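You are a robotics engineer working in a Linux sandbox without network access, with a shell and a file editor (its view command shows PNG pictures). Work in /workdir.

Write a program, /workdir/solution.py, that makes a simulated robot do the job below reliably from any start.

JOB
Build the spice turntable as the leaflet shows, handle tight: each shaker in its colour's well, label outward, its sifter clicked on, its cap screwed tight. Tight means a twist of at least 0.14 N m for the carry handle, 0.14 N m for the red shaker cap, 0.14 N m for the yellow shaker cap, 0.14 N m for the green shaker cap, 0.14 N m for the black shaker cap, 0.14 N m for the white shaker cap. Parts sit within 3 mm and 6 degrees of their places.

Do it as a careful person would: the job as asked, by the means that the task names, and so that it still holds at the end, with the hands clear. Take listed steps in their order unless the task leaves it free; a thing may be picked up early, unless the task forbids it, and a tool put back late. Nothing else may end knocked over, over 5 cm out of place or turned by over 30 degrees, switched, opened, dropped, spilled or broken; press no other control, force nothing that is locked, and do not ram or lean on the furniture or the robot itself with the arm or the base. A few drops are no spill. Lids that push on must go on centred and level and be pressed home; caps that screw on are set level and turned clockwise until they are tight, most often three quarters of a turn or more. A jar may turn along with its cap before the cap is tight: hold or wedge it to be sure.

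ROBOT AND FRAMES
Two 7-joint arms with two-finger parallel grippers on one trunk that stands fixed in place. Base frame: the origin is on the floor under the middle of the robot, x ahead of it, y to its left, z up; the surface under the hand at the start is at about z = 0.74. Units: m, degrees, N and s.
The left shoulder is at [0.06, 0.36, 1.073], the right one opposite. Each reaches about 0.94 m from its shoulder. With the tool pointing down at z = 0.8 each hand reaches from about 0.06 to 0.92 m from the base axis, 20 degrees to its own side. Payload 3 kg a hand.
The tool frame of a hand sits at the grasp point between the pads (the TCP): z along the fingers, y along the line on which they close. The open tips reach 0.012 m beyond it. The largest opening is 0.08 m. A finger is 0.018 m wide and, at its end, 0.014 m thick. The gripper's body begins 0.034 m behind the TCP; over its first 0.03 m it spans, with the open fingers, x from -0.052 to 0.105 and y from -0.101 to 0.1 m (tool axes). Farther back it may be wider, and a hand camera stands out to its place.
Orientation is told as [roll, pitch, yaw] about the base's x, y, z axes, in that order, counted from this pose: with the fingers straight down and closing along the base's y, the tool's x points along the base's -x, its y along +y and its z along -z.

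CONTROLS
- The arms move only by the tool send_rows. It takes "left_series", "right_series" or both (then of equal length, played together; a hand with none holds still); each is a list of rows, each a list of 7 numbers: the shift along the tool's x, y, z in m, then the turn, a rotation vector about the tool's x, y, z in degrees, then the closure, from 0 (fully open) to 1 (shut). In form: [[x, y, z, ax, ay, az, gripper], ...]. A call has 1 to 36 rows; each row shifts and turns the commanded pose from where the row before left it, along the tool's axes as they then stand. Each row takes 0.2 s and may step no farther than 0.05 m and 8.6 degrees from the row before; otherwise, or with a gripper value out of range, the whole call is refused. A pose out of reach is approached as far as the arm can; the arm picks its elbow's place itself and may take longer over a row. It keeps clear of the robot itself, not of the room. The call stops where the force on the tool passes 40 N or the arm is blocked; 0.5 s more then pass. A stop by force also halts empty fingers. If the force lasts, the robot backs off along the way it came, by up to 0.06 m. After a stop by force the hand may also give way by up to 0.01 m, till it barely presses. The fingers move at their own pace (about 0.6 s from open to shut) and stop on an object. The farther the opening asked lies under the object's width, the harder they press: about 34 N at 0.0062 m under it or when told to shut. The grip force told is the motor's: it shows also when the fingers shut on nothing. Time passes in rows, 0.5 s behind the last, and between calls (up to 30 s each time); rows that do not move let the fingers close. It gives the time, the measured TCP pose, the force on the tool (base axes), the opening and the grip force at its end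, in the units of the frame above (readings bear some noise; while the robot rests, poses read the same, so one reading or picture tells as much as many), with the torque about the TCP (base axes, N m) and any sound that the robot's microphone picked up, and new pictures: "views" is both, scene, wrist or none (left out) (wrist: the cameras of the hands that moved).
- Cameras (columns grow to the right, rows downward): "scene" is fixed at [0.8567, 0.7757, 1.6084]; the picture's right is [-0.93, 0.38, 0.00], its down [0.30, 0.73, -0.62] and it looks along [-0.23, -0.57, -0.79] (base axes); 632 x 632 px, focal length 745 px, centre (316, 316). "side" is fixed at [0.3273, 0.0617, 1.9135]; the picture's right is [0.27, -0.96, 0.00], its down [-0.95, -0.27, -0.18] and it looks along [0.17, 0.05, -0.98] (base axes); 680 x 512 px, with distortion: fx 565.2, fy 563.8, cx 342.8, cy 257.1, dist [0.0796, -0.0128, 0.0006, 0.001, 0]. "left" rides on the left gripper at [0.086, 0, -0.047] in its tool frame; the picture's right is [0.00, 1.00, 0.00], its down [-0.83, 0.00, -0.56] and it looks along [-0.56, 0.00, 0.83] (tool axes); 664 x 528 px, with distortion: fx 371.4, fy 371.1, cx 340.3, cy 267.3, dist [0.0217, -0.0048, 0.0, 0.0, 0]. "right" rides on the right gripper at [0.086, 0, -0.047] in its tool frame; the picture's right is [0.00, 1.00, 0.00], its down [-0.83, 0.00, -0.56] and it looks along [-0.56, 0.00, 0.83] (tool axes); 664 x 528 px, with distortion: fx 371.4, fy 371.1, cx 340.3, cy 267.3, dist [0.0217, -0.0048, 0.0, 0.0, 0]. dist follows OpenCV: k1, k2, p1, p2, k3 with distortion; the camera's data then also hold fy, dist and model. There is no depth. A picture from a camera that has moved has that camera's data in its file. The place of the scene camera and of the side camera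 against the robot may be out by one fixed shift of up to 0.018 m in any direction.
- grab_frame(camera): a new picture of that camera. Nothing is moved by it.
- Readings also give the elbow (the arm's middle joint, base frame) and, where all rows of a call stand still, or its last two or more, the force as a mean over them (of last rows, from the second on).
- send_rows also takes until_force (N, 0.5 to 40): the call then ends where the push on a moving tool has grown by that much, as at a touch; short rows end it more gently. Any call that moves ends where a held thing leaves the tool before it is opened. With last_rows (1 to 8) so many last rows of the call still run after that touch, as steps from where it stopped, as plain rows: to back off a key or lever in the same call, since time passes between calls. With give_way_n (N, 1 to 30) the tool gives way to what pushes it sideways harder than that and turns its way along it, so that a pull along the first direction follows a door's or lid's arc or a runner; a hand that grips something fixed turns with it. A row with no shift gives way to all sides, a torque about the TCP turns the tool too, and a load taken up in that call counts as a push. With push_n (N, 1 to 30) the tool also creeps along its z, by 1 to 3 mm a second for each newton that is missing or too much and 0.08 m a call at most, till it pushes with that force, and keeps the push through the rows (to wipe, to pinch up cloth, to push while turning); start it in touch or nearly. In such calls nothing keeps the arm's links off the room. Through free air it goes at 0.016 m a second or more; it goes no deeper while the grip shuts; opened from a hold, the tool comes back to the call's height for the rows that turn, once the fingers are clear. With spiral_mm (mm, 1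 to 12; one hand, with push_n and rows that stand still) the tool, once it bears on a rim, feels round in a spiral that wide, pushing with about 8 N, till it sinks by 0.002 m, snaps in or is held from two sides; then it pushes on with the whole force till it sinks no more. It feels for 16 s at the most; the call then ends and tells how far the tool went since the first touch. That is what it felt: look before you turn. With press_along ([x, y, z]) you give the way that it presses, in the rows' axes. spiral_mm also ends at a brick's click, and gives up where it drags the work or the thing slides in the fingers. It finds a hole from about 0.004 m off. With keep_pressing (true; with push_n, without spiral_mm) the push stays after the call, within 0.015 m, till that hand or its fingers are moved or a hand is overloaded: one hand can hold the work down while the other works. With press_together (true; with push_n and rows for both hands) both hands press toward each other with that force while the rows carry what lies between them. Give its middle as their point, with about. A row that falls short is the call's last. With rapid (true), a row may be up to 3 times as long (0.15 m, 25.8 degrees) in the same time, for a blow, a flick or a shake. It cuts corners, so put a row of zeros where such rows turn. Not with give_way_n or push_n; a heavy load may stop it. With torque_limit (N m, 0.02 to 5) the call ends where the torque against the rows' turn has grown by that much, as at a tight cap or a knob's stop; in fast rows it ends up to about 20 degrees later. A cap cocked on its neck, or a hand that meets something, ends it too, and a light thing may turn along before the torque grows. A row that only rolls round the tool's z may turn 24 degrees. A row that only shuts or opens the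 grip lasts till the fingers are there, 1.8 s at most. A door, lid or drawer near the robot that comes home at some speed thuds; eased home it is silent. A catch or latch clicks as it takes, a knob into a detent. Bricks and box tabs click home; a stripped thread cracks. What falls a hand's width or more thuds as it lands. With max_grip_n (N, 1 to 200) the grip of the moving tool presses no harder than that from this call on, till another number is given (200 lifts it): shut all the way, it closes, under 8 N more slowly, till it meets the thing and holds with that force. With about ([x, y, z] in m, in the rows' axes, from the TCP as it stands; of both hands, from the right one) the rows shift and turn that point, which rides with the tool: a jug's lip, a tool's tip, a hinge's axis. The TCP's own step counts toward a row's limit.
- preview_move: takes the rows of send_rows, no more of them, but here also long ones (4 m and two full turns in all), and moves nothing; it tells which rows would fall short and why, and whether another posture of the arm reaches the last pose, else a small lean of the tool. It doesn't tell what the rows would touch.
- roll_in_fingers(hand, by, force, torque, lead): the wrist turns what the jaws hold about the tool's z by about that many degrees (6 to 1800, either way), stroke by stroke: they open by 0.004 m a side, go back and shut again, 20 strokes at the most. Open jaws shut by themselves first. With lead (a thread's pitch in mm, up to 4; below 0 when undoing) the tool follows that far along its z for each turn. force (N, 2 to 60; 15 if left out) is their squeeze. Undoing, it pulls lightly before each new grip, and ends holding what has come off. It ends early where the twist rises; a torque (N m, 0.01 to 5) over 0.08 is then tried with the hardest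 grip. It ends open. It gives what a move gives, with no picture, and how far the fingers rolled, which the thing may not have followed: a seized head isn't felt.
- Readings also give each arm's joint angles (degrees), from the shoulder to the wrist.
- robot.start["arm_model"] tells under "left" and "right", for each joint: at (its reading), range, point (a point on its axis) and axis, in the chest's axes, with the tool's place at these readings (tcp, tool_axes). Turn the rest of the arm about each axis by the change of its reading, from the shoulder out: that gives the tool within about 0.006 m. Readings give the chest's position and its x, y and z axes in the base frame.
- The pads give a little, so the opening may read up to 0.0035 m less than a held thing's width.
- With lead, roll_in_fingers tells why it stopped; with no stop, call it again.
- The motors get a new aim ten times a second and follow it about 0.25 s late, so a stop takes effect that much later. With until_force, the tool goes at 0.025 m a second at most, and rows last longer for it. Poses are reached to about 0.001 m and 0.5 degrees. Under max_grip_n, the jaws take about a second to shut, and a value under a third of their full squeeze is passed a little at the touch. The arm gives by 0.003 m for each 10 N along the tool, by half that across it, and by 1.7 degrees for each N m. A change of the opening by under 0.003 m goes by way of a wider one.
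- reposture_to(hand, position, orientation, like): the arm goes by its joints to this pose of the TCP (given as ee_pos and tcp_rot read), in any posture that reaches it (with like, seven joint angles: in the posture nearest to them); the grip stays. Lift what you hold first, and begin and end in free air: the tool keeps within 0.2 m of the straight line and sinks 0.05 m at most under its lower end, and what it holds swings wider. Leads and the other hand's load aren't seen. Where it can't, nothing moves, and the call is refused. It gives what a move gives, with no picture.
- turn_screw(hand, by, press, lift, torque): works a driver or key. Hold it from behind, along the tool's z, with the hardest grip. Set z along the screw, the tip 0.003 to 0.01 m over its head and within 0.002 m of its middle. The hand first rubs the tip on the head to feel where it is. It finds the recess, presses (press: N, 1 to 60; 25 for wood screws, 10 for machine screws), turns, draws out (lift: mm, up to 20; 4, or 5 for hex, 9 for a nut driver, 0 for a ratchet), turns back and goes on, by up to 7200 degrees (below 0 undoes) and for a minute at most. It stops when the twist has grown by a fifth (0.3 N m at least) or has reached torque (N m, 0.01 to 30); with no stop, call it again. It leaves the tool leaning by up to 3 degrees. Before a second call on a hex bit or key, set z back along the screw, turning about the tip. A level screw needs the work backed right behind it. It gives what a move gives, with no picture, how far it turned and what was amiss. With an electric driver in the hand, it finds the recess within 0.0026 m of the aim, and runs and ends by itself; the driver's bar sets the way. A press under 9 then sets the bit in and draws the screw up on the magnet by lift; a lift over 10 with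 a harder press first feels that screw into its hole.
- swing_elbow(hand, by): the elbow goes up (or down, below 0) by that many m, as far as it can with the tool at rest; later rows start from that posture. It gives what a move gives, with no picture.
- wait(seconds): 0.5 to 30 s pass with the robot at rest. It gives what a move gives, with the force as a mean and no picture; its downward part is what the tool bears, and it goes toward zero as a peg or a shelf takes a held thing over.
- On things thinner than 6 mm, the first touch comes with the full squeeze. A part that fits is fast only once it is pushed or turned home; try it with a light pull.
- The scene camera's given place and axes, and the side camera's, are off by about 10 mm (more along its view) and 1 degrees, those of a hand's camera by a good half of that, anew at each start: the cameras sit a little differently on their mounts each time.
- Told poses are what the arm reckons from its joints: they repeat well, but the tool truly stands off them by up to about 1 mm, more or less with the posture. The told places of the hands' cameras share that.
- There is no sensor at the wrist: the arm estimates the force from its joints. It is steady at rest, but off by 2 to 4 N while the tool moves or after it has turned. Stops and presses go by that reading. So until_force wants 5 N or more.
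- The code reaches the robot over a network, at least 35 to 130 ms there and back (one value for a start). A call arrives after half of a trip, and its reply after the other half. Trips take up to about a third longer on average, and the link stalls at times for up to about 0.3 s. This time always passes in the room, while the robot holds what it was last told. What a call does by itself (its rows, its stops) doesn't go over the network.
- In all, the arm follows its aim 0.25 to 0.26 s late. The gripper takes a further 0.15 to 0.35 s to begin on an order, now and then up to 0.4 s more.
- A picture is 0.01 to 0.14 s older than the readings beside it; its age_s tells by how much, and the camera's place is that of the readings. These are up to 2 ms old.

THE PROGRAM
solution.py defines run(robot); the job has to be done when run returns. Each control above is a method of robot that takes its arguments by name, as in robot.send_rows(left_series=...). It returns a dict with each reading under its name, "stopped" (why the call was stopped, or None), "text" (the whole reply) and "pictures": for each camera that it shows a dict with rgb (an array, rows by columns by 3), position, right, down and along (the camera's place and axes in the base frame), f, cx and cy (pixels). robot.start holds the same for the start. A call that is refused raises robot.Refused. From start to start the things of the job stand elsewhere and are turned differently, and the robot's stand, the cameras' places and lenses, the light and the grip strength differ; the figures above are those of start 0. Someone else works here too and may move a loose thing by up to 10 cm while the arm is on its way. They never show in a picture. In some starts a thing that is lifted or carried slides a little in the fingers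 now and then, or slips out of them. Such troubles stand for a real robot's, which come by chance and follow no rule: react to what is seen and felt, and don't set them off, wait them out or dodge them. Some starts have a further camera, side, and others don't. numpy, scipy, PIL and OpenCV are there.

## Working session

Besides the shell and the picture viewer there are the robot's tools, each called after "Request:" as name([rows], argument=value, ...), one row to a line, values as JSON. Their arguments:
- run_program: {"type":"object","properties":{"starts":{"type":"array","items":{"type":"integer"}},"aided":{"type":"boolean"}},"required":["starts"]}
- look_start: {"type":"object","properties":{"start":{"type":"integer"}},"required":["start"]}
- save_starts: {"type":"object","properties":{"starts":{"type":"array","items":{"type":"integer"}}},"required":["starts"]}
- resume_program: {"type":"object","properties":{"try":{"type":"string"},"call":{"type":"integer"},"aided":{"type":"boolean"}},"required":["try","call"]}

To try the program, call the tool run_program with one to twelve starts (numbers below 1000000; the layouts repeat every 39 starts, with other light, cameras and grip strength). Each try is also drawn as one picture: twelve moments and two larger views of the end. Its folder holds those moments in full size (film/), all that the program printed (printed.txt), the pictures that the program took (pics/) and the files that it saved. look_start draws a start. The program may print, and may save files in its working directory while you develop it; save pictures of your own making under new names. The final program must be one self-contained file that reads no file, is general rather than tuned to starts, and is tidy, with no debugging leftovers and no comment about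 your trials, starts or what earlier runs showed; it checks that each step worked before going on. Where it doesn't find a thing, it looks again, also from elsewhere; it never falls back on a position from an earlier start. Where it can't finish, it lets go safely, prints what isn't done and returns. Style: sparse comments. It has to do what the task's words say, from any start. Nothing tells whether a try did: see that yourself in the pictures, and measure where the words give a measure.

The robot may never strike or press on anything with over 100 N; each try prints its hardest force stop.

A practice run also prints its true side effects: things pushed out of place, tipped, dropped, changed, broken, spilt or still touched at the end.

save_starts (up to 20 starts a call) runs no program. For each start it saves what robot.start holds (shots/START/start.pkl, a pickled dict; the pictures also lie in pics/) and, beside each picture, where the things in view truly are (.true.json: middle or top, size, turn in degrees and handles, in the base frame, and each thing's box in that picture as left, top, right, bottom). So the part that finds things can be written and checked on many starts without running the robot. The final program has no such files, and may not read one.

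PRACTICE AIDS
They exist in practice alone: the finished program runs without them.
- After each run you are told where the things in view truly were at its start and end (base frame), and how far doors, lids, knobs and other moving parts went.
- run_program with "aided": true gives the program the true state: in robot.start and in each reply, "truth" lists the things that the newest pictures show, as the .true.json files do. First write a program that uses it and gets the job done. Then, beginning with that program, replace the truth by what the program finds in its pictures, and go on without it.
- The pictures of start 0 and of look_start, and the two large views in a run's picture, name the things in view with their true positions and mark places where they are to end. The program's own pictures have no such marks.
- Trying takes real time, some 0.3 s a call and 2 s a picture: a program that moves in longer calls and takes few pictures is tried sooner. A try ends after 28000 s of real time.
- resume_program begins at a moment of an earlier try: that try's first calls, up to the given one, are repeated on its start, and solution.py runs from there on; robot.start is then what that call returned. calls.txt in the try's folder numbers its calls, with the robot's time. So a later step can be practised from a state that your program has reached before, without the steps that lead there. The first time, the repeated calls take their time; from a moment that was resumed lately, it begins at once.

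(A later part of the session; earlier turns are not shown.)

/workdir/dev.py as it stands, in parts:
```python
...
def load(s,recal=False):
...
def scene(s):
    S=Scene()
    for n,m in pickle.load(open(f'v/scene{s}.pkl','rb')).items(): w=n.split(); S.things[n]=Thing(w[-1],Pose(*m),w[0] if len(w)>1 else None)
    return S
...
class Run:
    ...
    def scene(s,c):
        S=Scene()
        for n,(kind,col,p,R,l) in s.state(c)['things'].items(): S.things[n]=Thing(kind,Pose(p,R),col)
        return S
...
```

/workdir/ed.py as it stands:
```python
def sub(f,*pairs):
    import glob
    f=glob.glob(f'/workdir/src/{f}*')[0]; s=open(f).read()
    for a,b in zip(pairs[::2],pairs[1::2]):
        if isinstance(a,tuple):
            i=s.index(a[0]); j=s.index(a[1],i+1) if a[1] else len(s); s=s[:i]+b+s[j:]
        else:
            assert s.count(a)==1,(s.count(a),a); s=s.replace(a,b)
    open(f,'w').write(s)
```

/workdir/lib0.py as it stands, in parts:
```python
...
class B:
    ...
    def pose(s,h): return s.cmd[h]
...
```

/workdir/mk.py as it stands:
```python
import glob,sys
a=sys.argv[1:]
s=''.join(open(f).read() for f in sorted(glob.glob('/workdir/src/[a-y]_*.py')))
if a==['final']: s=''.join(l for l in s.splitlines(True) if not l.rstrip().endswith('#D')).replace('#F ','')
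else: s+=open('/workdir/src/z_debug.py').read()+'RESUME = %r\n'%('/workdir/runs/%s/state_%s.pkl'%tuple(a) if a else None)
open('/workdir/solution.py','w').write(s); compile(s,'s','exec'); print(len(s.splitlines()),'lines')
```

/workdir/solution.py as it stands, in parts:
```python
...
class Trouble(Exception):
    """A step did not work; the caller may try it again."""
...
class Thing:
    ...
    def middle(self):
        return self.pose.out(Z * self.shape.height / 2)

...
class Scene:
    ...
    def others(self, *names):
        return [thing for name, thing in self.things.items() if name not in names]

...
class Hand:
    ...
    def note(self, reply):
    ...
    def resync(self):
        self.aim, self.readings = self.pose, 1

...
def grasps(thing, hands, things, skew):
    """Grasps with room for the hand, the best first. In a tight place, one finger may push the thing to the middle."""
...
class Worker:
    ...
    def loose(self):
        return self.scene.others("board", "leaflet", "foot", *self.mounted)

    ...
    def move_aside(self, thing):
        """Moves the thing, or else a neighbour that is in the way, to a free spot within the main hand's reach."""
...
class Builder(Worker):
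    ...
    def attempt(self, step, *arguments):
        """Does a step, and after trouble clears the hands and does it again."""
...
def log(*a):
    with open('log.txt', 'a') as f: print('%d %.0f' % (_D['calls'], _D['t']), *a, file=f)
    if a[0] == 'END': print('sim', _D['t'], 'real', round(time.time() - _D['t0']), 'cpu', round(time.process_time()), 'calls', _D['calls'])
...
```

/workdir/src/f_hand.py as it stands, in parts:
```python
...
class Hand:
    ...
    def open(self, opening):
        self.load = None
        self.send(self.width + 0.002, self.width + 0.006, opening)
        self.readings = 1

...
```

```bash
cd /workdir; cat src/a_base.py src/e_scene.py
```

```text
"""Builds the spice turntable: ring, deck, shakers, sifters, caps, handle."""
import re
from collections import namedtuple
from contextlib import suppress
from functools import cache, cached_property
from itertools import combinations, islice, permutations, product
from operator import attrgetter, itemgetter

import cv2
import numpy as np
from scipy.optimize import least_squares
from scipy.spatial.transform import Rotation

X, Y, Z = np.eye(3)
DOWN = np.diag([-1.0, 1.0, -1.0])


class Trouble(Exception):
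    """A step did not work; the caller may try it again."""


class OutOfReach(Trouble):
    """A move was not begun, since the arm could not finish it."""


class SeatMoved(Trouble):
    """The part that another one is to go on is not where it was."""


# ---------------------------------------------------------------- geometry

def unit(v):
    return v / np.maximum(np.linalg.norm(v, axis=-1, keepdims=True), 1e-12)


def wrap(angle, middle=0.0, period=360.0):
    return (angle - middle + period / 2) % period - period / 2 + middle


def heading(v):
    return np.degrees(np.arctan2(v[1], v[0]))


def toward(angle):
    a = np.radians(angle)
    return np.stack([np.cos(a), np.sin(a), np.zeros_like(a)], -1)


def turn(degrees_about):
    return cv2.Rodrigues(np.radians(np.asarray(degrees_about, float)))[0]


def lean_of(axis):
    """The rotation vector, in degrees, that tips the vertical onto axis."""
    hinge = np.array([-axis[1], axis[0], 0.0])
    size = np.linalg.norm(hinge)
    return (hinge / size if size > 1e-9 else X) * np.degrees(np.arctan2(size, axis[2]))


def at(xy, z):
    return np.array([xy[0], xy[1], z])


def apart(a, b):
    return float(np.hypot(a[0] - b[0], a[1] - b[1]))


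class Pose:
    def __init__(self, p=(0.0, 0.0, 0.0), R=np.eye(3)):
        self.p, self.R = np.array(p, float), np.array(R, float)

    def __matmul__(self, other):
        return Pose(self.p + self.R @ other.p, self.R @ other.R)

    def inverse(self):
        return Pose(-self.p @ self.R, self.R.T)

    def out(self, points):
        return points @ self.R.T + self.p

    def into(self, points):
        return (points - self.p) @ self.R

    def shifted(self, by):
        return Pose(self.p + by, self.R)

    def spun(self, angle):
        return Pose(self.p, turn(Z * angle) @ self.R)

    def at_height(self, z):
        return Pose(at(self.p, z), self.R)

    @property
    def axis(self):
        return self.R[:, 2]

    @property
    def tilt(self):
        return float(np.linalg.norm(lean_of(self.axis)))

    @property
    def yaw(self):
        return heading(turn(-lean_of(self.axis)) @ self.R[:, 0])


def tool_axes(yaw, pitch=0.0):
    return turn(Z * yaw) @ turn(Y * pitch) @ DOWN


# ---------------------------------------------------------------- finding things

LOOSE = (5, 5, 3, 8, 8, 8)
LEVEL = (5, 5, 0.5, 0.02, 0.02, 8)
LEANS = {"ring": (16,), "sifter": (24, 37), "cap": (22,), "shaker": (18,)}
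# the radius at which a part shows its colour
PAINTED = {"shaker": 0.008, "sifter": 0.0135, "cap": 0.0185}
# log(red / green), log(blue / green) and log(brightness / the picture's) for each colour
PLASTIC = np.array([(0.95, -0.1, -0.2), (0.13, -1.05, 0.3), (-0.6, -0.55, -0.15),
                    (0.02, -0.02, -0.6), (0.0, -0.03, 0.55)])
SPICES = np.array([(0.45, -0.12, -0.15), (0.15, -0.58, 0.12), (-0.1, -0.34, -0.15),
                   (0.03, -0.05, -0.22), (0.03, -0.16, 0.36)])


def tipped(yaw, lean, roll):
    return turn(Z * yaw) @ turn(Y * lean) @ turn(Z * roll)


def rested(kind, R, xy, floor):
    shape = SHAPES[kind]
    return Pose(at(xy[:2] - R[:2, 2] * shape.height / 2, floor - (shape.skin @ R[2]).min()), R)


def stances(kind):
    """The ways in which a part can rest: upright, leaning on the board's edge, or lying."""
    shape, floors = SHAPES[kind], (TABLE, BOARD)
    yaws = np.arange(0, shape.period, 0.25 / shape.radius) if shape.period else [0]
    ways = [*product(yaws, [0], [0], floors), *product(range(0, 360, 45), LEANS.get(kind, ()), [0], [TABLE])]
    if kind in ("shaker", "handle", "cap"):
        yaws = range(0, 180 if kind == "cap" else 360, 5 if kind == "handle" else 10)
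        ways += product(yaws, [90], {0, shape.period / 2}, floors)
    return [rested(kind, tipped(yaw, lean, roll), Z, floor) for yaw, lean, roll, floor in ways]


def candidates(relief, kind, thorough):
    """Where the relief may show such a part; if thorough, also where it may have fallen on other things."""
    yield from relief.candidates(kind, stances(kind), 40)
    chance, most = np.random.default_rng(0), {"deck": 20, "shaker": 115, "handle": 115}.get(kind, 90)
    for _ in range(10 * thorough):
        ways = chance.uniform(0, (360, most, 360, 0.26), (300, 4))
        yield from relief.candidates(kind, [rested(kind, tipped(*way[:3]), Z, TABLE + way[3] ** 2) for way in ways], 2)


def paint(points, views, others=()):
    seen = []
    for view in views:
        shown = view.shows(points, others)
        if shown.mean() > 0.6:
            red, green, blue = rgb = np.median(view.sample(view.project(points[shown])[None])[0], axis=0)
            shade = rgb.mean() / view.tone[:view.finger_row:8, ::8].mean()
            seen.append(np.log([red / green, blue / green, shade]) - view.hand.cast)
    return np.median(seen, axis=0) if seen else np.zeros(3)


def unlikeness(thing, views, others):
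    """For each colour, how much worse it suits the thing than the best one does."""
    ring = toward(np.arange(0, 360, 20.0)) * PAINTED[thing.kind] + Z * min(thing.shape.height * 0.9, 0.057)
    seen = paint(thing.pose.out(ring), views, others)
    hues, shades = np.hsplit(SPICES if thing.kind == "shaker" else PLASTIC, [2])
    hues = hues * np.clip(hues @ seen[:2] / (hues ** 2).sum(1), 0.6, 1.6)[:, None]
    doubts = np.linalg.norm(np.c_[hues - seen[:2], 0.4 * (shades - seen[2])], axis=1)
    return dict(zip(COLOURS, doubts - doubts.min()))


def shows_hollow(thing, views):
    """Tells whether a cap or a sifter lies with its open side up."""
    out = toward(np.arange(0, 360, 10.0))
    rim, hollow = (thing.pose.out(out * thing.shape.radius * share + Z * thing.shape.height) for share in (0.93, 0.8))
    steps = [np.log(view.sample(view.project(rim)[None]) / view.sample(view.project(hollow)[None])) for view in views]
    return np.median(np.max(steps, axis=-1)) > 0.25


def turn_to_neck(shaker, views, others):
    """Turns a fallen shaker's frame end for end if its neck shows at the other end, and tells whether it did."""
    def neck(pose):
        necks = [Thing("neck", pose @ Pose(Z * slide / 1000)) for slide in range(-6, 7, 2)]
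        return max((fit(neck, views, (0.5,) * 6, others, (2, 2)) for neck in necks), key=attrgetter("match"))

    here, there = neck(shaker.pose), neck(shaker.pose @ Pose(Z * 0.066, DOWN))
    if there.match > here.match + 0.05:
        shaker.pose, shaker.labelled = there.pose, False
    return shaker.pose is there.pose


def turn_to_colours(deck, views):
    """Turns the deck's frame so that each well is where its colour is seen."""
    ring = toward(np.arange(0, 360, 30.0)) * 0.012 + Z * 0.025
    seen = np.array([paint((deck.pose @ well).out(ring), views) for well in WELLS.values()])
    steps = min(range(5), key=lambda step: np.abs(np.roll(seen, -step, axis=0) - PLASTIC).sum())
    deck.pose = deck.pose @ Pose(R=turn(Z * 72 * steps))


def print_on_faces(shaker, views, others=()):
    """How much print each of a shaker's four faces shows; nan for a face that was not seen well."""
    across, up = np.meshgrid(np.linspace(-0.013, 0.013, 27), np.linspace(0.012, 0.054, 43))
    patch = np.c_[np.full(across.size, 0.021), across.ravel(), up.ravel()]
    prints = []
    for side in range(4):
        face = shaker.pose @ Pose(R=turn(Z * 90 * side))
        points, seen = face.out(patch), []
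        for view in views:
            sight = view.camera.p - points.mean(0)
            sharpness = unit(sight) @ face.R[:, 0] / np.linalg.norm(sight)
            if sharpness > 1.0 and unit(sight) @ face.R[:, 0] > 0.3 and view.shows(points[::11], others).mean() > 0.95:
                grey = np.log(view.sample(view.project(points).reshape(43, 27, 2)).mean(2))
                lines = grey.mean(1)
                dips = [min(lines[row - 6:row].max(), lines[row:row + 7].max()) - lines[row] for row in range(27, 34)]
                seen.append((sharpness, max(dips)))
        prints.append(np.median([amount for _, amount in sorted(seen)[-3:]]) if seen else np.nan)
    return np.array(prints)


class Scene:
    """What is known of the things on the table."""

    def __init__(self):
        self.things, self.taken = {}, []

    def __getitem__(self, name):
        if name not in self.things:
            raise Trouble(f"the {name} is not to be seen")
        return self.things[name]

    def others(self, *names):
        return [thing for name, thing in self.things.items() if name not in names]

    def missing(self, kind=""):
        return [name for name in PARTS if name not in self.things and name.endswith(kind)]

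    def off_board(self, point):
        """The way from the nearest place on the board to the point."""
        board = self["board"].pose
        local, half = board.into(point)[:2], SHAPES["board"].solids[0].half[:2] - 0.008
        return board.R[:2, :2] @ (local - np.clip(local, -half, half))

    def find_furniture(self, views, relief):
        poses = [Pose(Z * TABLE, turn(Z * yaw)) for yaw in np.arange(-6, 6.1, 0.5)]
        board = max((fit(thing, views, (5, 5, 0.1, 0.01, 0.01, 1)) for thing in relief.candidates("board", poses, 2)),
                    key=attrgetter("match"), default=None)
        if board is None:
            raise Trouble("the board is not to be seen")
        cards = [board.pose @ Pose((behind, aside, 0), turn(-Y * 60)) @ Pose(X * 0.1485)
                 for behind in (0.165, 0.175, 0.185) for aside in np.arange(-0.18, 0.19, 0.015)]
        leaflets = [fit(Thing("leaflet", card), views, (5, 5, 1, 0.02, 0.3, 0.5), reaches=(10, 6, 4, 2))
                    for card in cards]
        self.things.update(board=board, leaflet=max(leaflets, key=attrgetter("match")))

    def polish(self, thing, views):
        """The best fit among the poses that look much like the thing's own."""
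        kind, pose, shape = thing.kind, thing.pose, thing.shape
        away, top = self.off_board(thing.middle), pose.out(Z * shape.height)
        on_edge = 0 < np.linalg.norm(away) < shape.radius + 0.008 + shape.height / 4
        floors = (TABLE, BOARD) if on_edge else (TABLE if away.any() else BOARD,)
        trials = [(pose, LOOSE)]
        if pose.tilt > 60:
            for flip, slide, floor in product((0, 180), np.linspace(-0.016, 0.016, 5), floors):
                trials.append((rested(kind, turn(Z * flip) @ pose.R, thing.middle + pose.axis * slide, floor), LOOSE))
        else:
            for yaw, floor in product((-6, 0, 6) if kind == "shaker" else (0,), floors):
                trials.append((rested(kind, turn(Z * (pose.yaw + yaw)), thing.middle, floor), LEVEL))
            if on_edge and kind in LEANS:
                ways = (-45, -20, 0, 20, 45) if np.abs(away).min() > 0.002 else (0,)
                if kind == "shaker":
                    ways = [0] + [wrap(pose.yaw - heading(away), middle, 90) for middle in (-45, 45)]
                for way, lean in product(ways, range(LEANS[kind][0] - 4, LEANS[kind][-1] + 5, 4)):
                    R = turn(toward(heading(away) + way + 90) * lean) @ turn(Z * pose.yaw)
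                    trials += [(rested(kind, R, xy, TABLE), LOOSE)
                               for xy in (thing.middle, top - R[:, 2] * shape.height / 2)]
        fits = [fit(Thing(kind, guess, thing.colour), views, slack, self.others(thing.name), (4, 3, 2, 2))
                for guess, slack in trials]
        for trial in fits:
            skin = trial.skin
            gap = min(skin[:, 2].min() - TABLE, self["board"].distance(skin).min())
            trial.match = trial.match * min(trial.in_sight / 0.5, 1) - 60 * max(-gap - 0.003, 0)
        return max(fits, key=lambda trial: trial.match + 0.06 * (trial.pose.tilt < 0.1))

    def has_room_for(self, thing):
        return not any(thing.overlaps(other) for other in self.others("board"))

    def admit(self, thing, views, wanted):
        """Takes the thing for one of the wanted parts; these share out the colours as suits them best."""
        names, group = [name for name in wanted if name.endswith(thing.kind)], [thing]
        if not (self.missing(thing.kind) and self.has_room_for(thing)):
            return
        if thing.kind == "deck":
            turn_to_colours(thing, views)
        if thing.kind in COLOURED:
            thing.unlike = unlikeness(thing, views, self.others())
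            group += [self[name] for name in names if name in self.things]
            ways = (list(zip(group, way)) for way in permutations(name.split()[0] for name in names))
            pairs = min(ways, key=lambda way: sum(part.unlike[colour] for part, colour in way))
            if any(part.unlike[colour] > 0.15 for part, colour in pairs):
                return
            for name in names:
                self.things.pop(name, None)
            for part, colour in pairs:
                part.colour = colour
        self.things.update((part.name, part) for part in group)

    def find(self, relief, kinds=("foot", "deck", "ring", "cap", "handle", "sifter", "shaker"), thorough=True):
        """Looks for the missing parts, and returns the doubtful sightings, the likeliest first."""
        views, wanted, doubtful = relief.views, self.missing(), []
        for kind in filter(self.missing, kinds):
            for thing in candidates(relief, kind, thorough):
                if self.has_room_for(thing) and fit(thing, views, LOOSE, self.others()).match > 0.2:
                    thing = self.polish(thing, views)
                    if 0.6 < thing.certainty < 1:
                        thing = self.polish(thing, views)
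                    if thing.certainty < 1:
                        doubtful.append(thing)
                    else:
                        self.admit(thing, views, wanted)
                if not self.missing(kind):
                    break
        doubtful.sort(key=attrgetter("certainty"), reverse=True)
        for thing in doubtful:
            if thorough and thing.certainty > 0.8:
                self.admit(thing, views, wanted)
        return doubtful
```

```bash
cd /workdir; grep -n -B12 -A8 -m1 "TROUBLE the white sifter" runs/057_start35/log.txt | cut -c1-200; for r in runs/05[267]_start*; do echo $r $(grep -c "slipped" $r/log.txt) $(grep -c SLID $r/log.txt); done | awk '$2>0||$3>0'
```

```text
201-430 481    press 2.4 [-3.2  0.8  3.4] True
202-431 482   down 0.3 [-0.3 0.2 0.3]
203-433 483   let go [-1.1 -0.1 9.3] 0.93 None 
204-435 484   follow [-0.2 -0.0 -0.1] red sifter [0.63  0.169 0.866] tilt 0 match 0.92
205-435 484 checkpoint
206-436 484 pick white sifter left tool [0.422 0.095 0.753] swivel 6 lean [-0.  0.  0.] open 0.05
207-439 486   confirm white sifter [0.4 0.4 -0.0] 0.97 1
208-442 488   confirm white sifter [-0.1 0.1 0.0] 0.97 1
209-442 488   confirm white sifter [0.1 -0.1 -0.0] 0.96 2
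210-442 488   seen False white sifter [0.422 0.095 0.744] tilt 0 match 0.96
211-445 494   shut 0.0333 [-0.9 -1.2 -0.2]
212-449 498    stop left stopped in row 12 (left hand): the held thing left the tool; the commanded pose is now the measured one [0.2 -0.1 -0.4] [-0.  -0.3 -0.1] [ 2.  -3.5  2.3]
213:449 498 TROUBLE the white sifter slipped
214-450 498   hold white sifter [-0.0 0.1 -0.1] [-1.7 -0.7 -3.4] [ 0.   5.6 -0. ] 0.94 0.29 true-seen None SLID
215-451 498 set down white sifter [0.37  0.11  0.754] swivel -6 lean [0. 0. 0.]
216-453 502 TROUBLE the white sifter slipped
217-467 512 review ['white sifter']
218-467 512 look into sifter [0.206 0.281 0.754] tilt 44 match 0.34
219-467 512 look into sifter [0.207 0.173 0.755] tilt 43 match 0.27
220-473 541 look into sifter [0.392 0.    0.744] tilt 0 match 0.21
221-485 559   untwist right [-150.   59.  125.  149.  -46.   79.   25.]
runs/052_start78 0 1
runs/052_start79 2 0
runs/052_start81 0 1
runs/052_start82 1 2
runs/052_start84 1 1
runs/052_start85 1 4
runs/052_start88 1 1
runs/052_start91 0 3
runs/056_start79 0 4
runs/056_start80 1 2
runs/056_start86 10 4
runs/056_start91 0 2
runs/056_start92 0 2
runs/056_start93 0 1
runs/057_start30 2 1
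runs/057_start31 0 2
runs/057_start32 1 0
runs/057_start33 0 1
runs/057_start34 0 1
runs/057_start35 2 1
```

```bash
cd /workdir; python3 - <<'E'
from ed import sub
sub('i_', '''        trouble = None
        for _ in range(12):
            try:''', '''        trouble, troubles = None, []
        while len(troubles) < 12 and troubles.count(str(trouble)) < 5:
            try:''',
'''                trouble = caught
        raise Trouble(trouble)''', '''                trouble = caught
                troubles.append(str(trouble))
        raise Trouble(trouble)''',
'''            hand.resync()
            carried = hand.load and hand.load.name not in self.mounted
''', '''            carried = hand.load and hand.load.name not in self.mounted
            if carried:
                hand.note(self.robot.wait(seconds=1))
            hand.resync()
''')
E
python3 mk.py; cat >> solution.py <<'E'


def _build(self):
    self.attempt(self.survey)
    def hard():
        return [t for t in self.loose() if t.kind not in ('deck', 'ring') and (t.pose.tilt > 60 or next(grasps(t, self.hands, self.scene.others(t.name), 20), None) is None)]
    log('hard', [t.name for t in hard()])
    def step():
        t = max(hard(), key=lambda t: t.middle[0])
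        self.move_aside(t)
    for _ in range(3):
        if hard():
            self.attempt(step)
    raise Trouble('test over')
Builder.build = _build
E
grep -n "left the tool" -A6 runs/057_start30/calls.txt | head -20; grep -E "^(44[89]|45[0-4])" runs/057_start35/calls.txt | cut -c1-250
```

```text
1956 lines
448 495.1 s preview_move
449 498.5 s send_rows
450 498.6 s grab_frame
451 499.1 s preview_move
452 499.2 s preview_move
453 502.0 s send_rows
454 503.4 s send_rows
```

Request:
run_program(starts=[34,37,73,76], aided=true)

```text
start 34: the program ran to its end; ended at 361 s after 320 calls; force stops 0; side effects: none; picture: runs/058_start34/film.png
truly, at the start (base frame, m): turntable foot middle [0.69, 0.12, 0.784], turned -90.0 degrees; bearing ring middle [0.673, 0.26, 0.756], turned -93.0 degrees; turntable deck middle [0.698, 0.489, 0.766], turned -19.0 degrees; chili shaker middle [0.55, 0.32, 0.793], turned -103.0 degrees; mustard shaker middle [0.456, 0.003, 0.781], turned -157.0 degrees; dill shaker middle [0.706, -0.183, 0.793], turned -74.0 degrees; pepper shaker middle [0.744, 0.267, 0.793], turned -13.0 degrees; garlic shaker middle [0.729, -0.289, 0.781], turned 29.0 degrees; red sifter middle [0.506, -0.312, 0.744], turned -172.0 degrees; red shaker cap middle [0.47, -0.204, 0.756], turned -59.0 degrees; yellow sifter middle [0.515, -0.089, 0.756], turned -11.0 degrees; yellow shaker cap middle [0.606, -0.293, 0.75], turned 167.0 degrees; green sifter middle [0.9, -0.221, 0.744], turned 175.0 degrees; green shaker cap middle [0.717, -0.072, 0.762], turned 129.0 degrees; black sifter middle [0.896, -0.154, 0.744], turned 140.0 degrees; black shaker cap middle [0.616, -0.001, 0.762], turned -168.0 degrees
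truly, at the end (base frame, m): turntable foot middle [0.6, 0.143, 0.784], turned -88.0 degrees; bearing ring middle [0.673, 0.26, 0.756], turned -93.0 degrees; turntable deck middle [0.698, 0.489, 0.766], turned -19.0 degrees; chili shaker middle [0.55, 0.32, 0.793], turned -103.0 degrees; mustard shaker middle [0.456, 0.003, 0.781], turned -157.0 degrees; dill shaker middle [0.706, -0.183, 0.793], turned -74.0 degrees; pepper shaker middle [0.744, 0.267, 0.793], turned -13.0 degrees; garlic shaker middle [0.729, -0.289, 0.781], turned 29.0 degrees; red sifter middle [0.506, -0.312, 0.744], turned -172.0 degrees; red shaker cap middle [0.47, -0.204, 0.756], turned -59.0 degrees; yellow sifter middle [0.515, -0.089, 0.756], turned -11.0 degrees; yellow shaker cap middle [0.606, -0.293, 0.75], turned 167.0 degrees; green sifter middle [0.37, -0.12, 0.744], turned 111.0 degrees; green shaker cap middle [0.717, -0.072, 0.762], turned 129.0 degrees; black sifter middle [0.896, -0.154, 0.744], turned 140.0 degrees; black shaker cap middle [0.616, -0.001, 0.762], turned -168.0 degrees
Stopped: the black sifter cannot be taken hold of
Not fitted: ring, deck, red shaker, yellow shaker, green shaker, black shaker, white shaker, red sifter, yellow sifter, green sifter, black sifter, white sifter, red cap, yellow cap, green cap, black cap, white cap, handle
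sim 360.8 real 590 cpu 122 calls 320

start 37: the program ran to its end; ended at 276 s after 204 calls; force stops 0; side effects: none; picture: runs/058_start37/film.png
truly, at the start (base frame, m): turntable foot middle [0.69, 0.12, 0.784], turned -90.0 degrees; bearing ring middle [0.74, 0.255, 0.756], turned -90.0 degrees; turntable deck middle [0.602, 0.443, 0.766], turned 130.0 degrees; chili shaker middle [0.865, -0.172, 0.761], turned 67.0 degrees; mustard shaker middle [0.658, 0.255, 0.793], turned -153.0 degrees; dill shaker middle [0.656, -0.3, 0.781], turned -87.0 degrees; pepper shaker middle [0.436, 0.123, 0.781], turned -80.0 degrees; garlic shaker middle [0.54, -0.339, 0.768], turned 2.0 degrees; red sifter middle [0.381, -0.193, 0.744], turned 36.0 degrees; red shaker cap middle [0.739, -0.255, 0.762], turned 94.0 degrees; yellow sifter middle [0.41, 0.047, 0.744], turned 15.0 degrees; yellow shaker cap middle [0.511, 0.023, 0.762], turned 67.0 degrees; green sifter middle [0.842, -0.22, 0.744], turned -107.0 degrees; green shaker cap middle [0.689, -0.14, 0.762], turned 87.0 degrees; black sifter middle [0.44, -0.207, 0.744], turned -3.0 degrees; black shaker cap middle [0.731, -0.198, 0.762], turned 177.0 degrees
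truly, at the end (base frame, m): turntable foot middle [0.69, 0.12, 0.784], turned -90.0 degrees; bearing ring middle [0.74, 0.255, 0.756], turned -90.0 degrees; turntable deck middle [0.602, 0.443, 0.766], turned 130.0 degrees; chili shaker middle [0.43, 0.32, 0.781], turned 150.0 degrees; mustard shaker middle [0.658, 0.255, 0.793], turned -153.0 degrees; dill shaker middle [0.656, -0.3, 0.781], turned -87.0 degrees; pepper shaker middle [0.436, 0.123, 0.781], turned -80.0 degrees; garlic shaker middle [0.43, -0.08, 0.781], turned -15.0 degrees; red sifter middle [0.381, -0.193, 0.744], turned 36.0 degrees; red shaker cap middle [0.739, -0.255, 0.762], turned 94.0 degrees; yellow sifter middle [0.41, 0.047, 0.744], turned 15.0 degrees; yellow shaker cap middle [0.511, 0.023, 0.762], turned 67.0 degrees; green sifter middle [0.842, -0.22, 0.744], turned -107.0 degrees; green shaker cap middle [0.689, -0.14, 0.762], turned 87.0 degrees; black sifter middle [0.44, -0.207, 0.744], turned -3.0 degrees; black shaker cap middle [0.731, -0.198, 0.762], turned 177.0 degrees
Stopped: test over
Not fitted: ring, deck, red shaker, yellow shaker, green shaker, black shaker, white shaker, red sifter, yellow sifter, green sifter, black sifter, white sifter, red cap, yellow cap, green cap, black cap, white cap, handle
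sim 275.5 real 478 cpu 100 calls 204

start 73: the program ran to its end; ended at 229 s after 205 calls; force stops 0; side effects: none; picture: runs/058_start73/film.png
truly, at the start (base frame, m): turntable foot middle [0.69, 0.12, 0.784], turned -90.0 degrees; bearing ring middle [0.673, 0.26, 0.756], turned -93.0 degrees; turntable deck middle [0.698, 0.489, 0.766], turned -19.0 degrees; chili shaker middle [0.55, 0.32, 0.793], turned -103.0 degrees; mustard shaker middle [0.456, 0.003, 0.781], turned -157.0 degrees; dill shaker middle [0.706, -0.183, 0.793], turned -74.0 degrees; pepper shaker middle [0.744, 0.267, 0.793], turned -13.0 degrees; garlic shaker middle [0.729, -0.289, 0.781], turned 29.0 degrees; red sifter middle [0.506, -0.312, 0.744], turned -172.0 degrees; red shaker cap middle [0.47, -0.204, 0.756], turned -59.0 degrees; yellow sifter middle [0.515, -0.089, 0.756], turned -11.0 degrees; yellow shaker cap middle [0.606, -0.293, 0.75], turned 167.0 degrees; green sifter middle [0.9, -0.221, 0.744], turned 175.0 degrees; green shaker cap middle [0.717, -0.072, 0.762], turned 129.0 degrees; black sifter middle [0.896, -0.154, 0.744], turned 140.0 degrees; black shaker cap middle [0.616, -0.001, 0.762], turned -168.0 degrees
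truly, at the end (base frame, m): turntable foot middle [0.69, 0.12, 0.784], turned -90.0 degrees; bearing ring middle [0.673, 0.26, 0.756], turned -93.0 degrees; turntable deck middle [0.698, 0.489, 0.766], turned -19.0 degrees; chili shaker middle [0.55, 0.32, 0.793], turned -103.0 degrees; mustard shaker middle [0.456, 0.003, 0.781], turned -157.0 degrees; dill shaker middle [0.706, -0.183, 0.793], turned -74.0 degrees; pepper shaker middle [0.744, 0.267, 0.793], turned -13.0 degrees; garlic shaker middle [0.729, -0.289, 0.781], turned 29.0 degrees; red sifter middle [0.506, -0.312, 0.744], turned -172.0 degrees; red shaker cap middle [0.47, -0.204, 0.756], turned -59.0 degrees; yellow sifter middle [0.515, -0.089, 0.756], turned -11.0 degrees; yellow shaker cap middle [0.606, -0.293, 0.75], turned 167.0 degrees; green sifter middle [0.371, -0.119, 0.744], turned 115.0 degrees; green shaker cap middle [0.717, -0.072, 0.762], turned 129.0 degrees; black sifter middle [0.896, -0.154, 0.744], turned 140.0 degrees; black shaker cap middle [0.616, -0.001, 0.762], turned -168.0 degrees
Stopped: the black sifter cannot be taken hold of
Not fitted: ring, deck, red shaker, yellow shaker, green shaker, black shaker, white shaker, red sifter, yellow sifter, green sifter, black sifter, white sifter, red cap, yellow cap, green cap, black cap, white cap, handle
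sim 229.3 real 385 cpu 74 calls 205

start 76: the program ran to its end; ended at 246 s after 182 calls; force stops 0; side effects: none; picture: runs/058_start76/film.png
truly, at the start (base frame, m): turntable foot middle [0.69, 0.12, 0.784], turned -90.0 degrees; bearing ring middle [0.74, 0.255, 0.756], turned -90.0 degrees; turntable deck middle [0.602, 0.443, 0.766], turned 130.0 degrees; chili shaker middle [0.865, -0.173, 0.761], turned 67.0 degrees; mustard shaker middle [0.658, 0.255, 0.793], turned -153.0 degrees; dill shaker middle [0.656, -0.3, 0.781], turned -87.0 degrees; pepper shaker middle [0.436, 0.123, 0.781], turned -80.0 degrees; garlic shaker middle [0.54, -0.34, 0.768], turned 2.0 degrees; red sifter middle [0.381, -0.194, 0.744], turned 36.0 degrees; red shaker cap middle [0.739, -0.255, 0.762], turned 94.0 degrees; yellow sifter middle [0.41, 0.047, 0.744], turned 15.0 degrees; yellow shaker cap middle [0.511, 0.023, 0.762], turned 67.0 degrees; green sifter middle [0.842, -0.22, 0.744], turned -107.0 degrees; green shaker cap middle [0.689, -0.14, 0.762], turned 87.0 degrees; black sifter middle [0.44, -0.207, 0.744], turned -3.0 degrees; black shaker cap middle [0.731, -0.198, 0.762], turned 176.0 degrees
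truly, at the end (base frame, m): turntable foot middle [0.69, 0.12, 0.784], turned -90.0 degrees; bearing ring middle [0.74, 0.255, 0.756], turned -90.0 degrees; turntable deck middle [0.602, 0.443, 0.766], turned 130.0 degrees; chili shaker middle [0.434, 0.327, 0.781], turned 150.0 degrees; mustard shaker middle [0.658, 0.255, 0.793], turned -153.0 degrees; dill shaker middle [0.656, -0.3, 0.781], turned -87.0 degrees; pepper shaker middle [0.436, 0.123, 0.781], turned -80.0 degrees; garlic shaker middle [0.431, -0.079, 0.781], turned -15.0 degrees; red sifter middle [0.381, -0.194, 0.744], turned 36.0 degrees; red shaker cap middle [0.739, -0.255, 0.762], turned 94.0 degrees; yellow sifter middle [0.41, 0.047, 0.744], turned 15.0 degrees; yellow shaker cap middle [0.511, 0.023, 0.762], turned 67.0 degrees; green sifter middle [0.842, -0.22, 0.744], turned -107.0 degrees; green shaker cap middle [0.689, -0.14, 0.762], turned 87.0 degrees; black sifter middle [0.44, -0.207, 0.744], turned -3.0 degrees; black shaker cap middle [0.731, -0.198, 0.762], turned 176.0 degrees
Stopped: test over
Not fitted: ring, deck, red shaker, yellow shaker, green shaker, black shaker, white shaker, red sifter, yellow sifter, green sifter, black sifter, white sifter, red cap, yellow cap, green cap, black cap, white cap, handle
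sim 245.8 real 433 cpu 91 calls 182
```

```bash
cd /workdir; grep -v found runs/058_start73/log.txt | cut -c1-220 | head -70; python3 - <<'E'
import pickle,glob
s=pickle.load(open(sorted(glob.glob('shots/*/start.pkl'))[0],'rb'))
for j in s['arm_model']['right']['joints'] if 'joints' in s['arm_model']['right'] else s['arm_model']['right'].items(): print(j)
E
cat t24.py; cat t26.py
```

```text
68 56   untwist right [ 67.  60. -48.  70.  43.  68.  72.]
70 60    now [ 48.  34. -15.  76.   8.  72.  86.]
72 63    stop right  [-1.4 0.1 5.1] [-0.4  0.  -0.4] [ 0.3  2.4 -0.1]
96 79 foot top 0.7709071337865394 [-0.09 -0.03 -0.47 -0.49  0.15  0.22  0.26 -0.58  0.09 -0.22 -0.48  0.44  0.78]
96 79 mount [-0.9 -1.0 -4.0] [-0.54  0.13  0.23] 28
96 79 mount [2.7 -6.6 1.8] [-0.31 -0.48  0.44] 28
96 79 look into shaker [0.745 0.269 0.793] tilt 0 match 0.40
108 118 label red shaker [ 0.02   nan -0.    0.  ]
108 118 label yellow shaker [-0. nan nan nan]
108 118 label green shaker [ nan 0.   0.14  nan]
108 118 label white shaker [  nan -0.01 -0.     nan]
108 118 label black shaker [0.01 0.01 0.34  nan]
108 118 hard ['black sifter', 'green sifter']
110 129   untwist right [ 16. -45. -46. 151. -33.  68.  14.]
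112 133    now [-48. -32.  13. 153.   9.  59. -21.]
114 133 pick green sifter right tool [ 0.896 -0.22   0.756] swivel 125 lean [ -0. -25.   0.] open 0.05
117 137   confirm green sifter [0.1 -0.0 -0.0] 0.97 1
120 139   confirm green sifter [0.1 -0.6 -0.0] 0.86 1
120 139   confirm green sifter [-0.0 0.3 -0.0] 0.84 2
120 139   seen False green sifter [ 0.9   -0.22   0.745] tilt 0 match 0.84 err [-0.0 0.9 0.5] tilt 0 dyaw -0
123 144   shut 0.0332 [0.7 0.6 1.6]
126 145   hold green sifter [-0.1 0.1 0.2] [-0.1 0.1 0.1] [0.  0.1 0. ] 0.83 0.85 true-seen ('[-0.6 1.0 -0.6]', 0) 
127 145 set down green sifter [ 0.369 -0.115  0.756] swivel 37 lean [-21. -12.   0.]
132 157    press 2.5 [-1.1 -1.4  7.6] False
133 158   landed [0.3 0.3 -0.4]
135 160   let go [-1.4 0.1 11.6] 0.86 ('[0.6 0.1 0.5]', 0) 
137 161    preview right hand would fall short: row 4 (row 4: joint 2, 7 at its end (1 is at the shoulder); short by 0.025 m and 0.0 degrees; another posture of the arm 
149 175 review ['black sifter']
149 175 TROUBLE the black sifter cannot be taken hold of
150 175    preview right hand would fall short: row 3 (row 3: joint 2, 7 at its end (1 is at the shoulder); short by 0.025 m and 0.0 degrees; another posture of the arm 
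162 187 review ['black sifter']
162 187 TROUBLE the black sifter cannot be taken hold of
163 187    preview right hand would fall short: row 3 (row 3: joint 2, 7 at its end (1 is at the shoulder); short by 0.025 m and 0.0 degrees; another posture of the arm 
175 200 review ['black sifter']
175 200 TROUBLE the black sifter cannot be taken hold of
176 200    preview right hand would fall short: row 3 (row 3: joint 2, 7 at its end (1 is at the shoulder); short by 0.024 m and 0.0 degrees; another posture of the arm 
188 212 review ['black sifter']
188 212 TROUBLE the black sifter cannot be taken hold of
189 212    preview right hand would fall short: row 3 (row 3: joint 2, 7 at its end (1 is at the shoulder); short by 0.023 m and 0.0 degrees; another posture of the arm 
201 224 review ['black sifter']
201 224 TROUBLE the black sifter cannot be taken hold of
205 229 END
('at', [5.68, 7.81, 4.57, 106.57, -0.65, 65.65, 10.46])
('range', [[-164.0, 164.0], [-99.0, 99.0], [-164.0, 164.0], [6.0, 174.0], [-164.0, 164.0], [-33.0, 179.0], [-209.0, 119.0]])
('point', [[0.06, -0.36, 0.0], [0.06, -0.36, 0.0], [0.1027, -0.3558, 0.3131], [0.1831, -0.3411, 0.3019], [0.5607, -0.2722, 0.2187], [0.5607, -0.2722, 0.2187], [0.6473, -0.2562, 0.1117]])
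('axis', [[0.0, 0.0, 1.0], [-0.099, 0.9951, 0.0], [0.1352, 0.0134, 0.9907], [-0.1772, 0.9841, 0.0108], [0.8958, 0.1658, -0.4124], [-0.1818, 0.9833, 0.0004], [-0.0001, 0.0004, -1.0]])
('slides', [False, False, False, False, False, False, False])
('tcp', [0.6473, -0.2561, 0.0117])
('tool_axes', [[-1.0, -0.0003, 0.0001], [-0.0003, 1.0, 0.0004], [-0.0001, 0.0004, -1.0]])
from dev import *
Hand.can_follow=lambda *a:True
for r,c,n in (('057_start34',420,'black sifter'),('057_start37',300,'red shaker')):
    R=Run(r); S=R.scene(c); k=S[n]; S.things={m:S[m] for m in('board','leaflet','foot',n)}; W=Builder(FR); W.scene=S; W.can_follow=lambda *a:True
    print(r,k.middle,'axis',k.pose.axis,'leaflet',S['leaflet'].pose.p,S['leaflet'].pose.yaw,S['leaflet'].skin.min(0),S['leaflet'].skin.max(0))
    h=W.hands[1]
    for skew in (76,130):
        O=list(grasp_options(k,h,skew)); rs=sorted(((room(h,t,width_of(k)+.008,S.others(n)),i) for i,(_,_,t) in enumerate(O)),reverse=True)
        print(skew,len(O),len(list(islice(grasps(k,W.hands,S.others(n),skew),50))))
        for g,i in rs[:4]: t=O[i][2]; print('  room %.3f'%g,'lean',lean_of(-t.axis).round(),'axis',t.axis.round(2),'swivel %.0f reach %.3f'%(h.swivel(t),h.spare_reach(t)),'closing',t.R[:,1].round(2))
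    print(W.way_aside(k),W.way_aside(k,False))
    L=S['leaflet']
    def parts(t):
        w=h.wrist(t); fa=w+np.outer((0,.05,.1,.15),unit(h.shoulder+Z*.1-w))
        return [round(1000*L.distance(t.out(b.skin(.005))).min()) for b in GRIPPER.bodies],round(1000*(L.distance(fa).min()-.08)),round(1000*(t.out(GRIPPER_SKIN)[:,2].min()-TABLE))
    if 'shaker' in n:
        for s in (1,-1):
          for pitch in range(-55,56,5):
            cl=s*unit(lean_of(k.pose.axis)); way=turn(cl*pitch)@-Z
            for pinch in (.054,.03,.015):
                t=Pose(k.pose.out(Z*pinch)-way*.002,np.c_[np.cross(cl,way),cl,way])
                if h.spare_reach(t)>-.02 and pitch%10==0 and pinch!=.03: print(s,pitch,pinch,'sw %.0f reach %.3f'%(h.swivel(t),h.spare_reach(t)),parts(t))
    else:
        for a in range(0,360,15):
          for pitch in (-50,-35,-25,25,35,50):
            cl=toward(a); way=turn(cl*pitch)@-Z; t=Pose(k.pose.out(Z*.008)-way*.0083,np.c_[np.cross(cl,way),cl,way])
            if h.spare_reach(t)>-.014 and min(parts(t)[0])>-10: print(a,pitch,'sw %.0f reach %.3f'%(h.swivel(t),h.spare_reach(t)),parts(t))
    g=W.way_aside(k) or W.way_aside(k,False); t=g.tool; print('GRASP',k.pose.into(t.p),'axis',t.axis,'closing',t.R[:,1],g.opening,'swivel',h.swivel(t),'reach',h.spare_reach(t),'gap',room(h,t,g.opening,S.others(n)))
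# can parts near the leaflet be taken and parked?
from dev import *
Hand.can_follow=lambda *a:True
LAY=pickle.load(open('v/layouts.pkl','rb')); N=int(sys.argv[1])
for what in sys.argv[2:]:
    kind=what.replace('lying','shaker'); rng=np.random.default_rng(1); bad=[]; t0=time.time(); n=0; worst=0
    while n<N:
        st=list(LAY.values())[rng.integers(len(LAY))]; S=Scene()
        S.things={m:Thing(k,Pose(p,R),c) for m,(k,c,p,R,l) in st['things'].items() if m in('board','leaflet','foot')}
        xy=np.array([rng.uniform(.7,.94),rng.uniform(-.3,.12),0]); yaw=rng.uniform(0,360)
        k=Thing(kind,rested(kind,tipped(yaw,90*(what=='lying'),0),xy,TABLE if S.off_board(xy).any() else BOARD),'white' if kind in COLOURED else None)
        gap=S['leaflet'].distance(k.skin).min()
        if not .022<gap<.1 or apart(xy,HANDS[1].shoulder)>.878 or S['board'].distance(k.skin).min()<-.001 or S['foot'].distance(k.skin).min()<.02: continue
        n+=1; S.things[k.name]=k; W=Builder(FR); W.scene=S; W.can_follow=lambda *a:True; t1=time.time()
        g=W.some_way_aside(k) if hasattr(W,'some_way_aside') else W.way_aside(k) or k.pose.tilt>3 and W.way_aside(k,upright=False)
        worst=max(worst,time.time()-t1)
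        if not g: bad.append('%s gap %.0f r %.3f yaw %.0f %s'%(mm((k.middle-S['leaflet'].skin.min(0))[:2]),gap*1000,apart(xy,HANDS[1].shoulder),wrap(yaw,0,{'shaker':90,'lying':360}.get(what,1e-6)),'G' if next(grasps(k,W.hands,S.others(k.name),130),None) else ''))
    print(what,len(bad),'of',N,round(time.time()-t0),'worst %.0f'%worst); print('   '+'\n   '.join(bad[:14]),flush=True)
```

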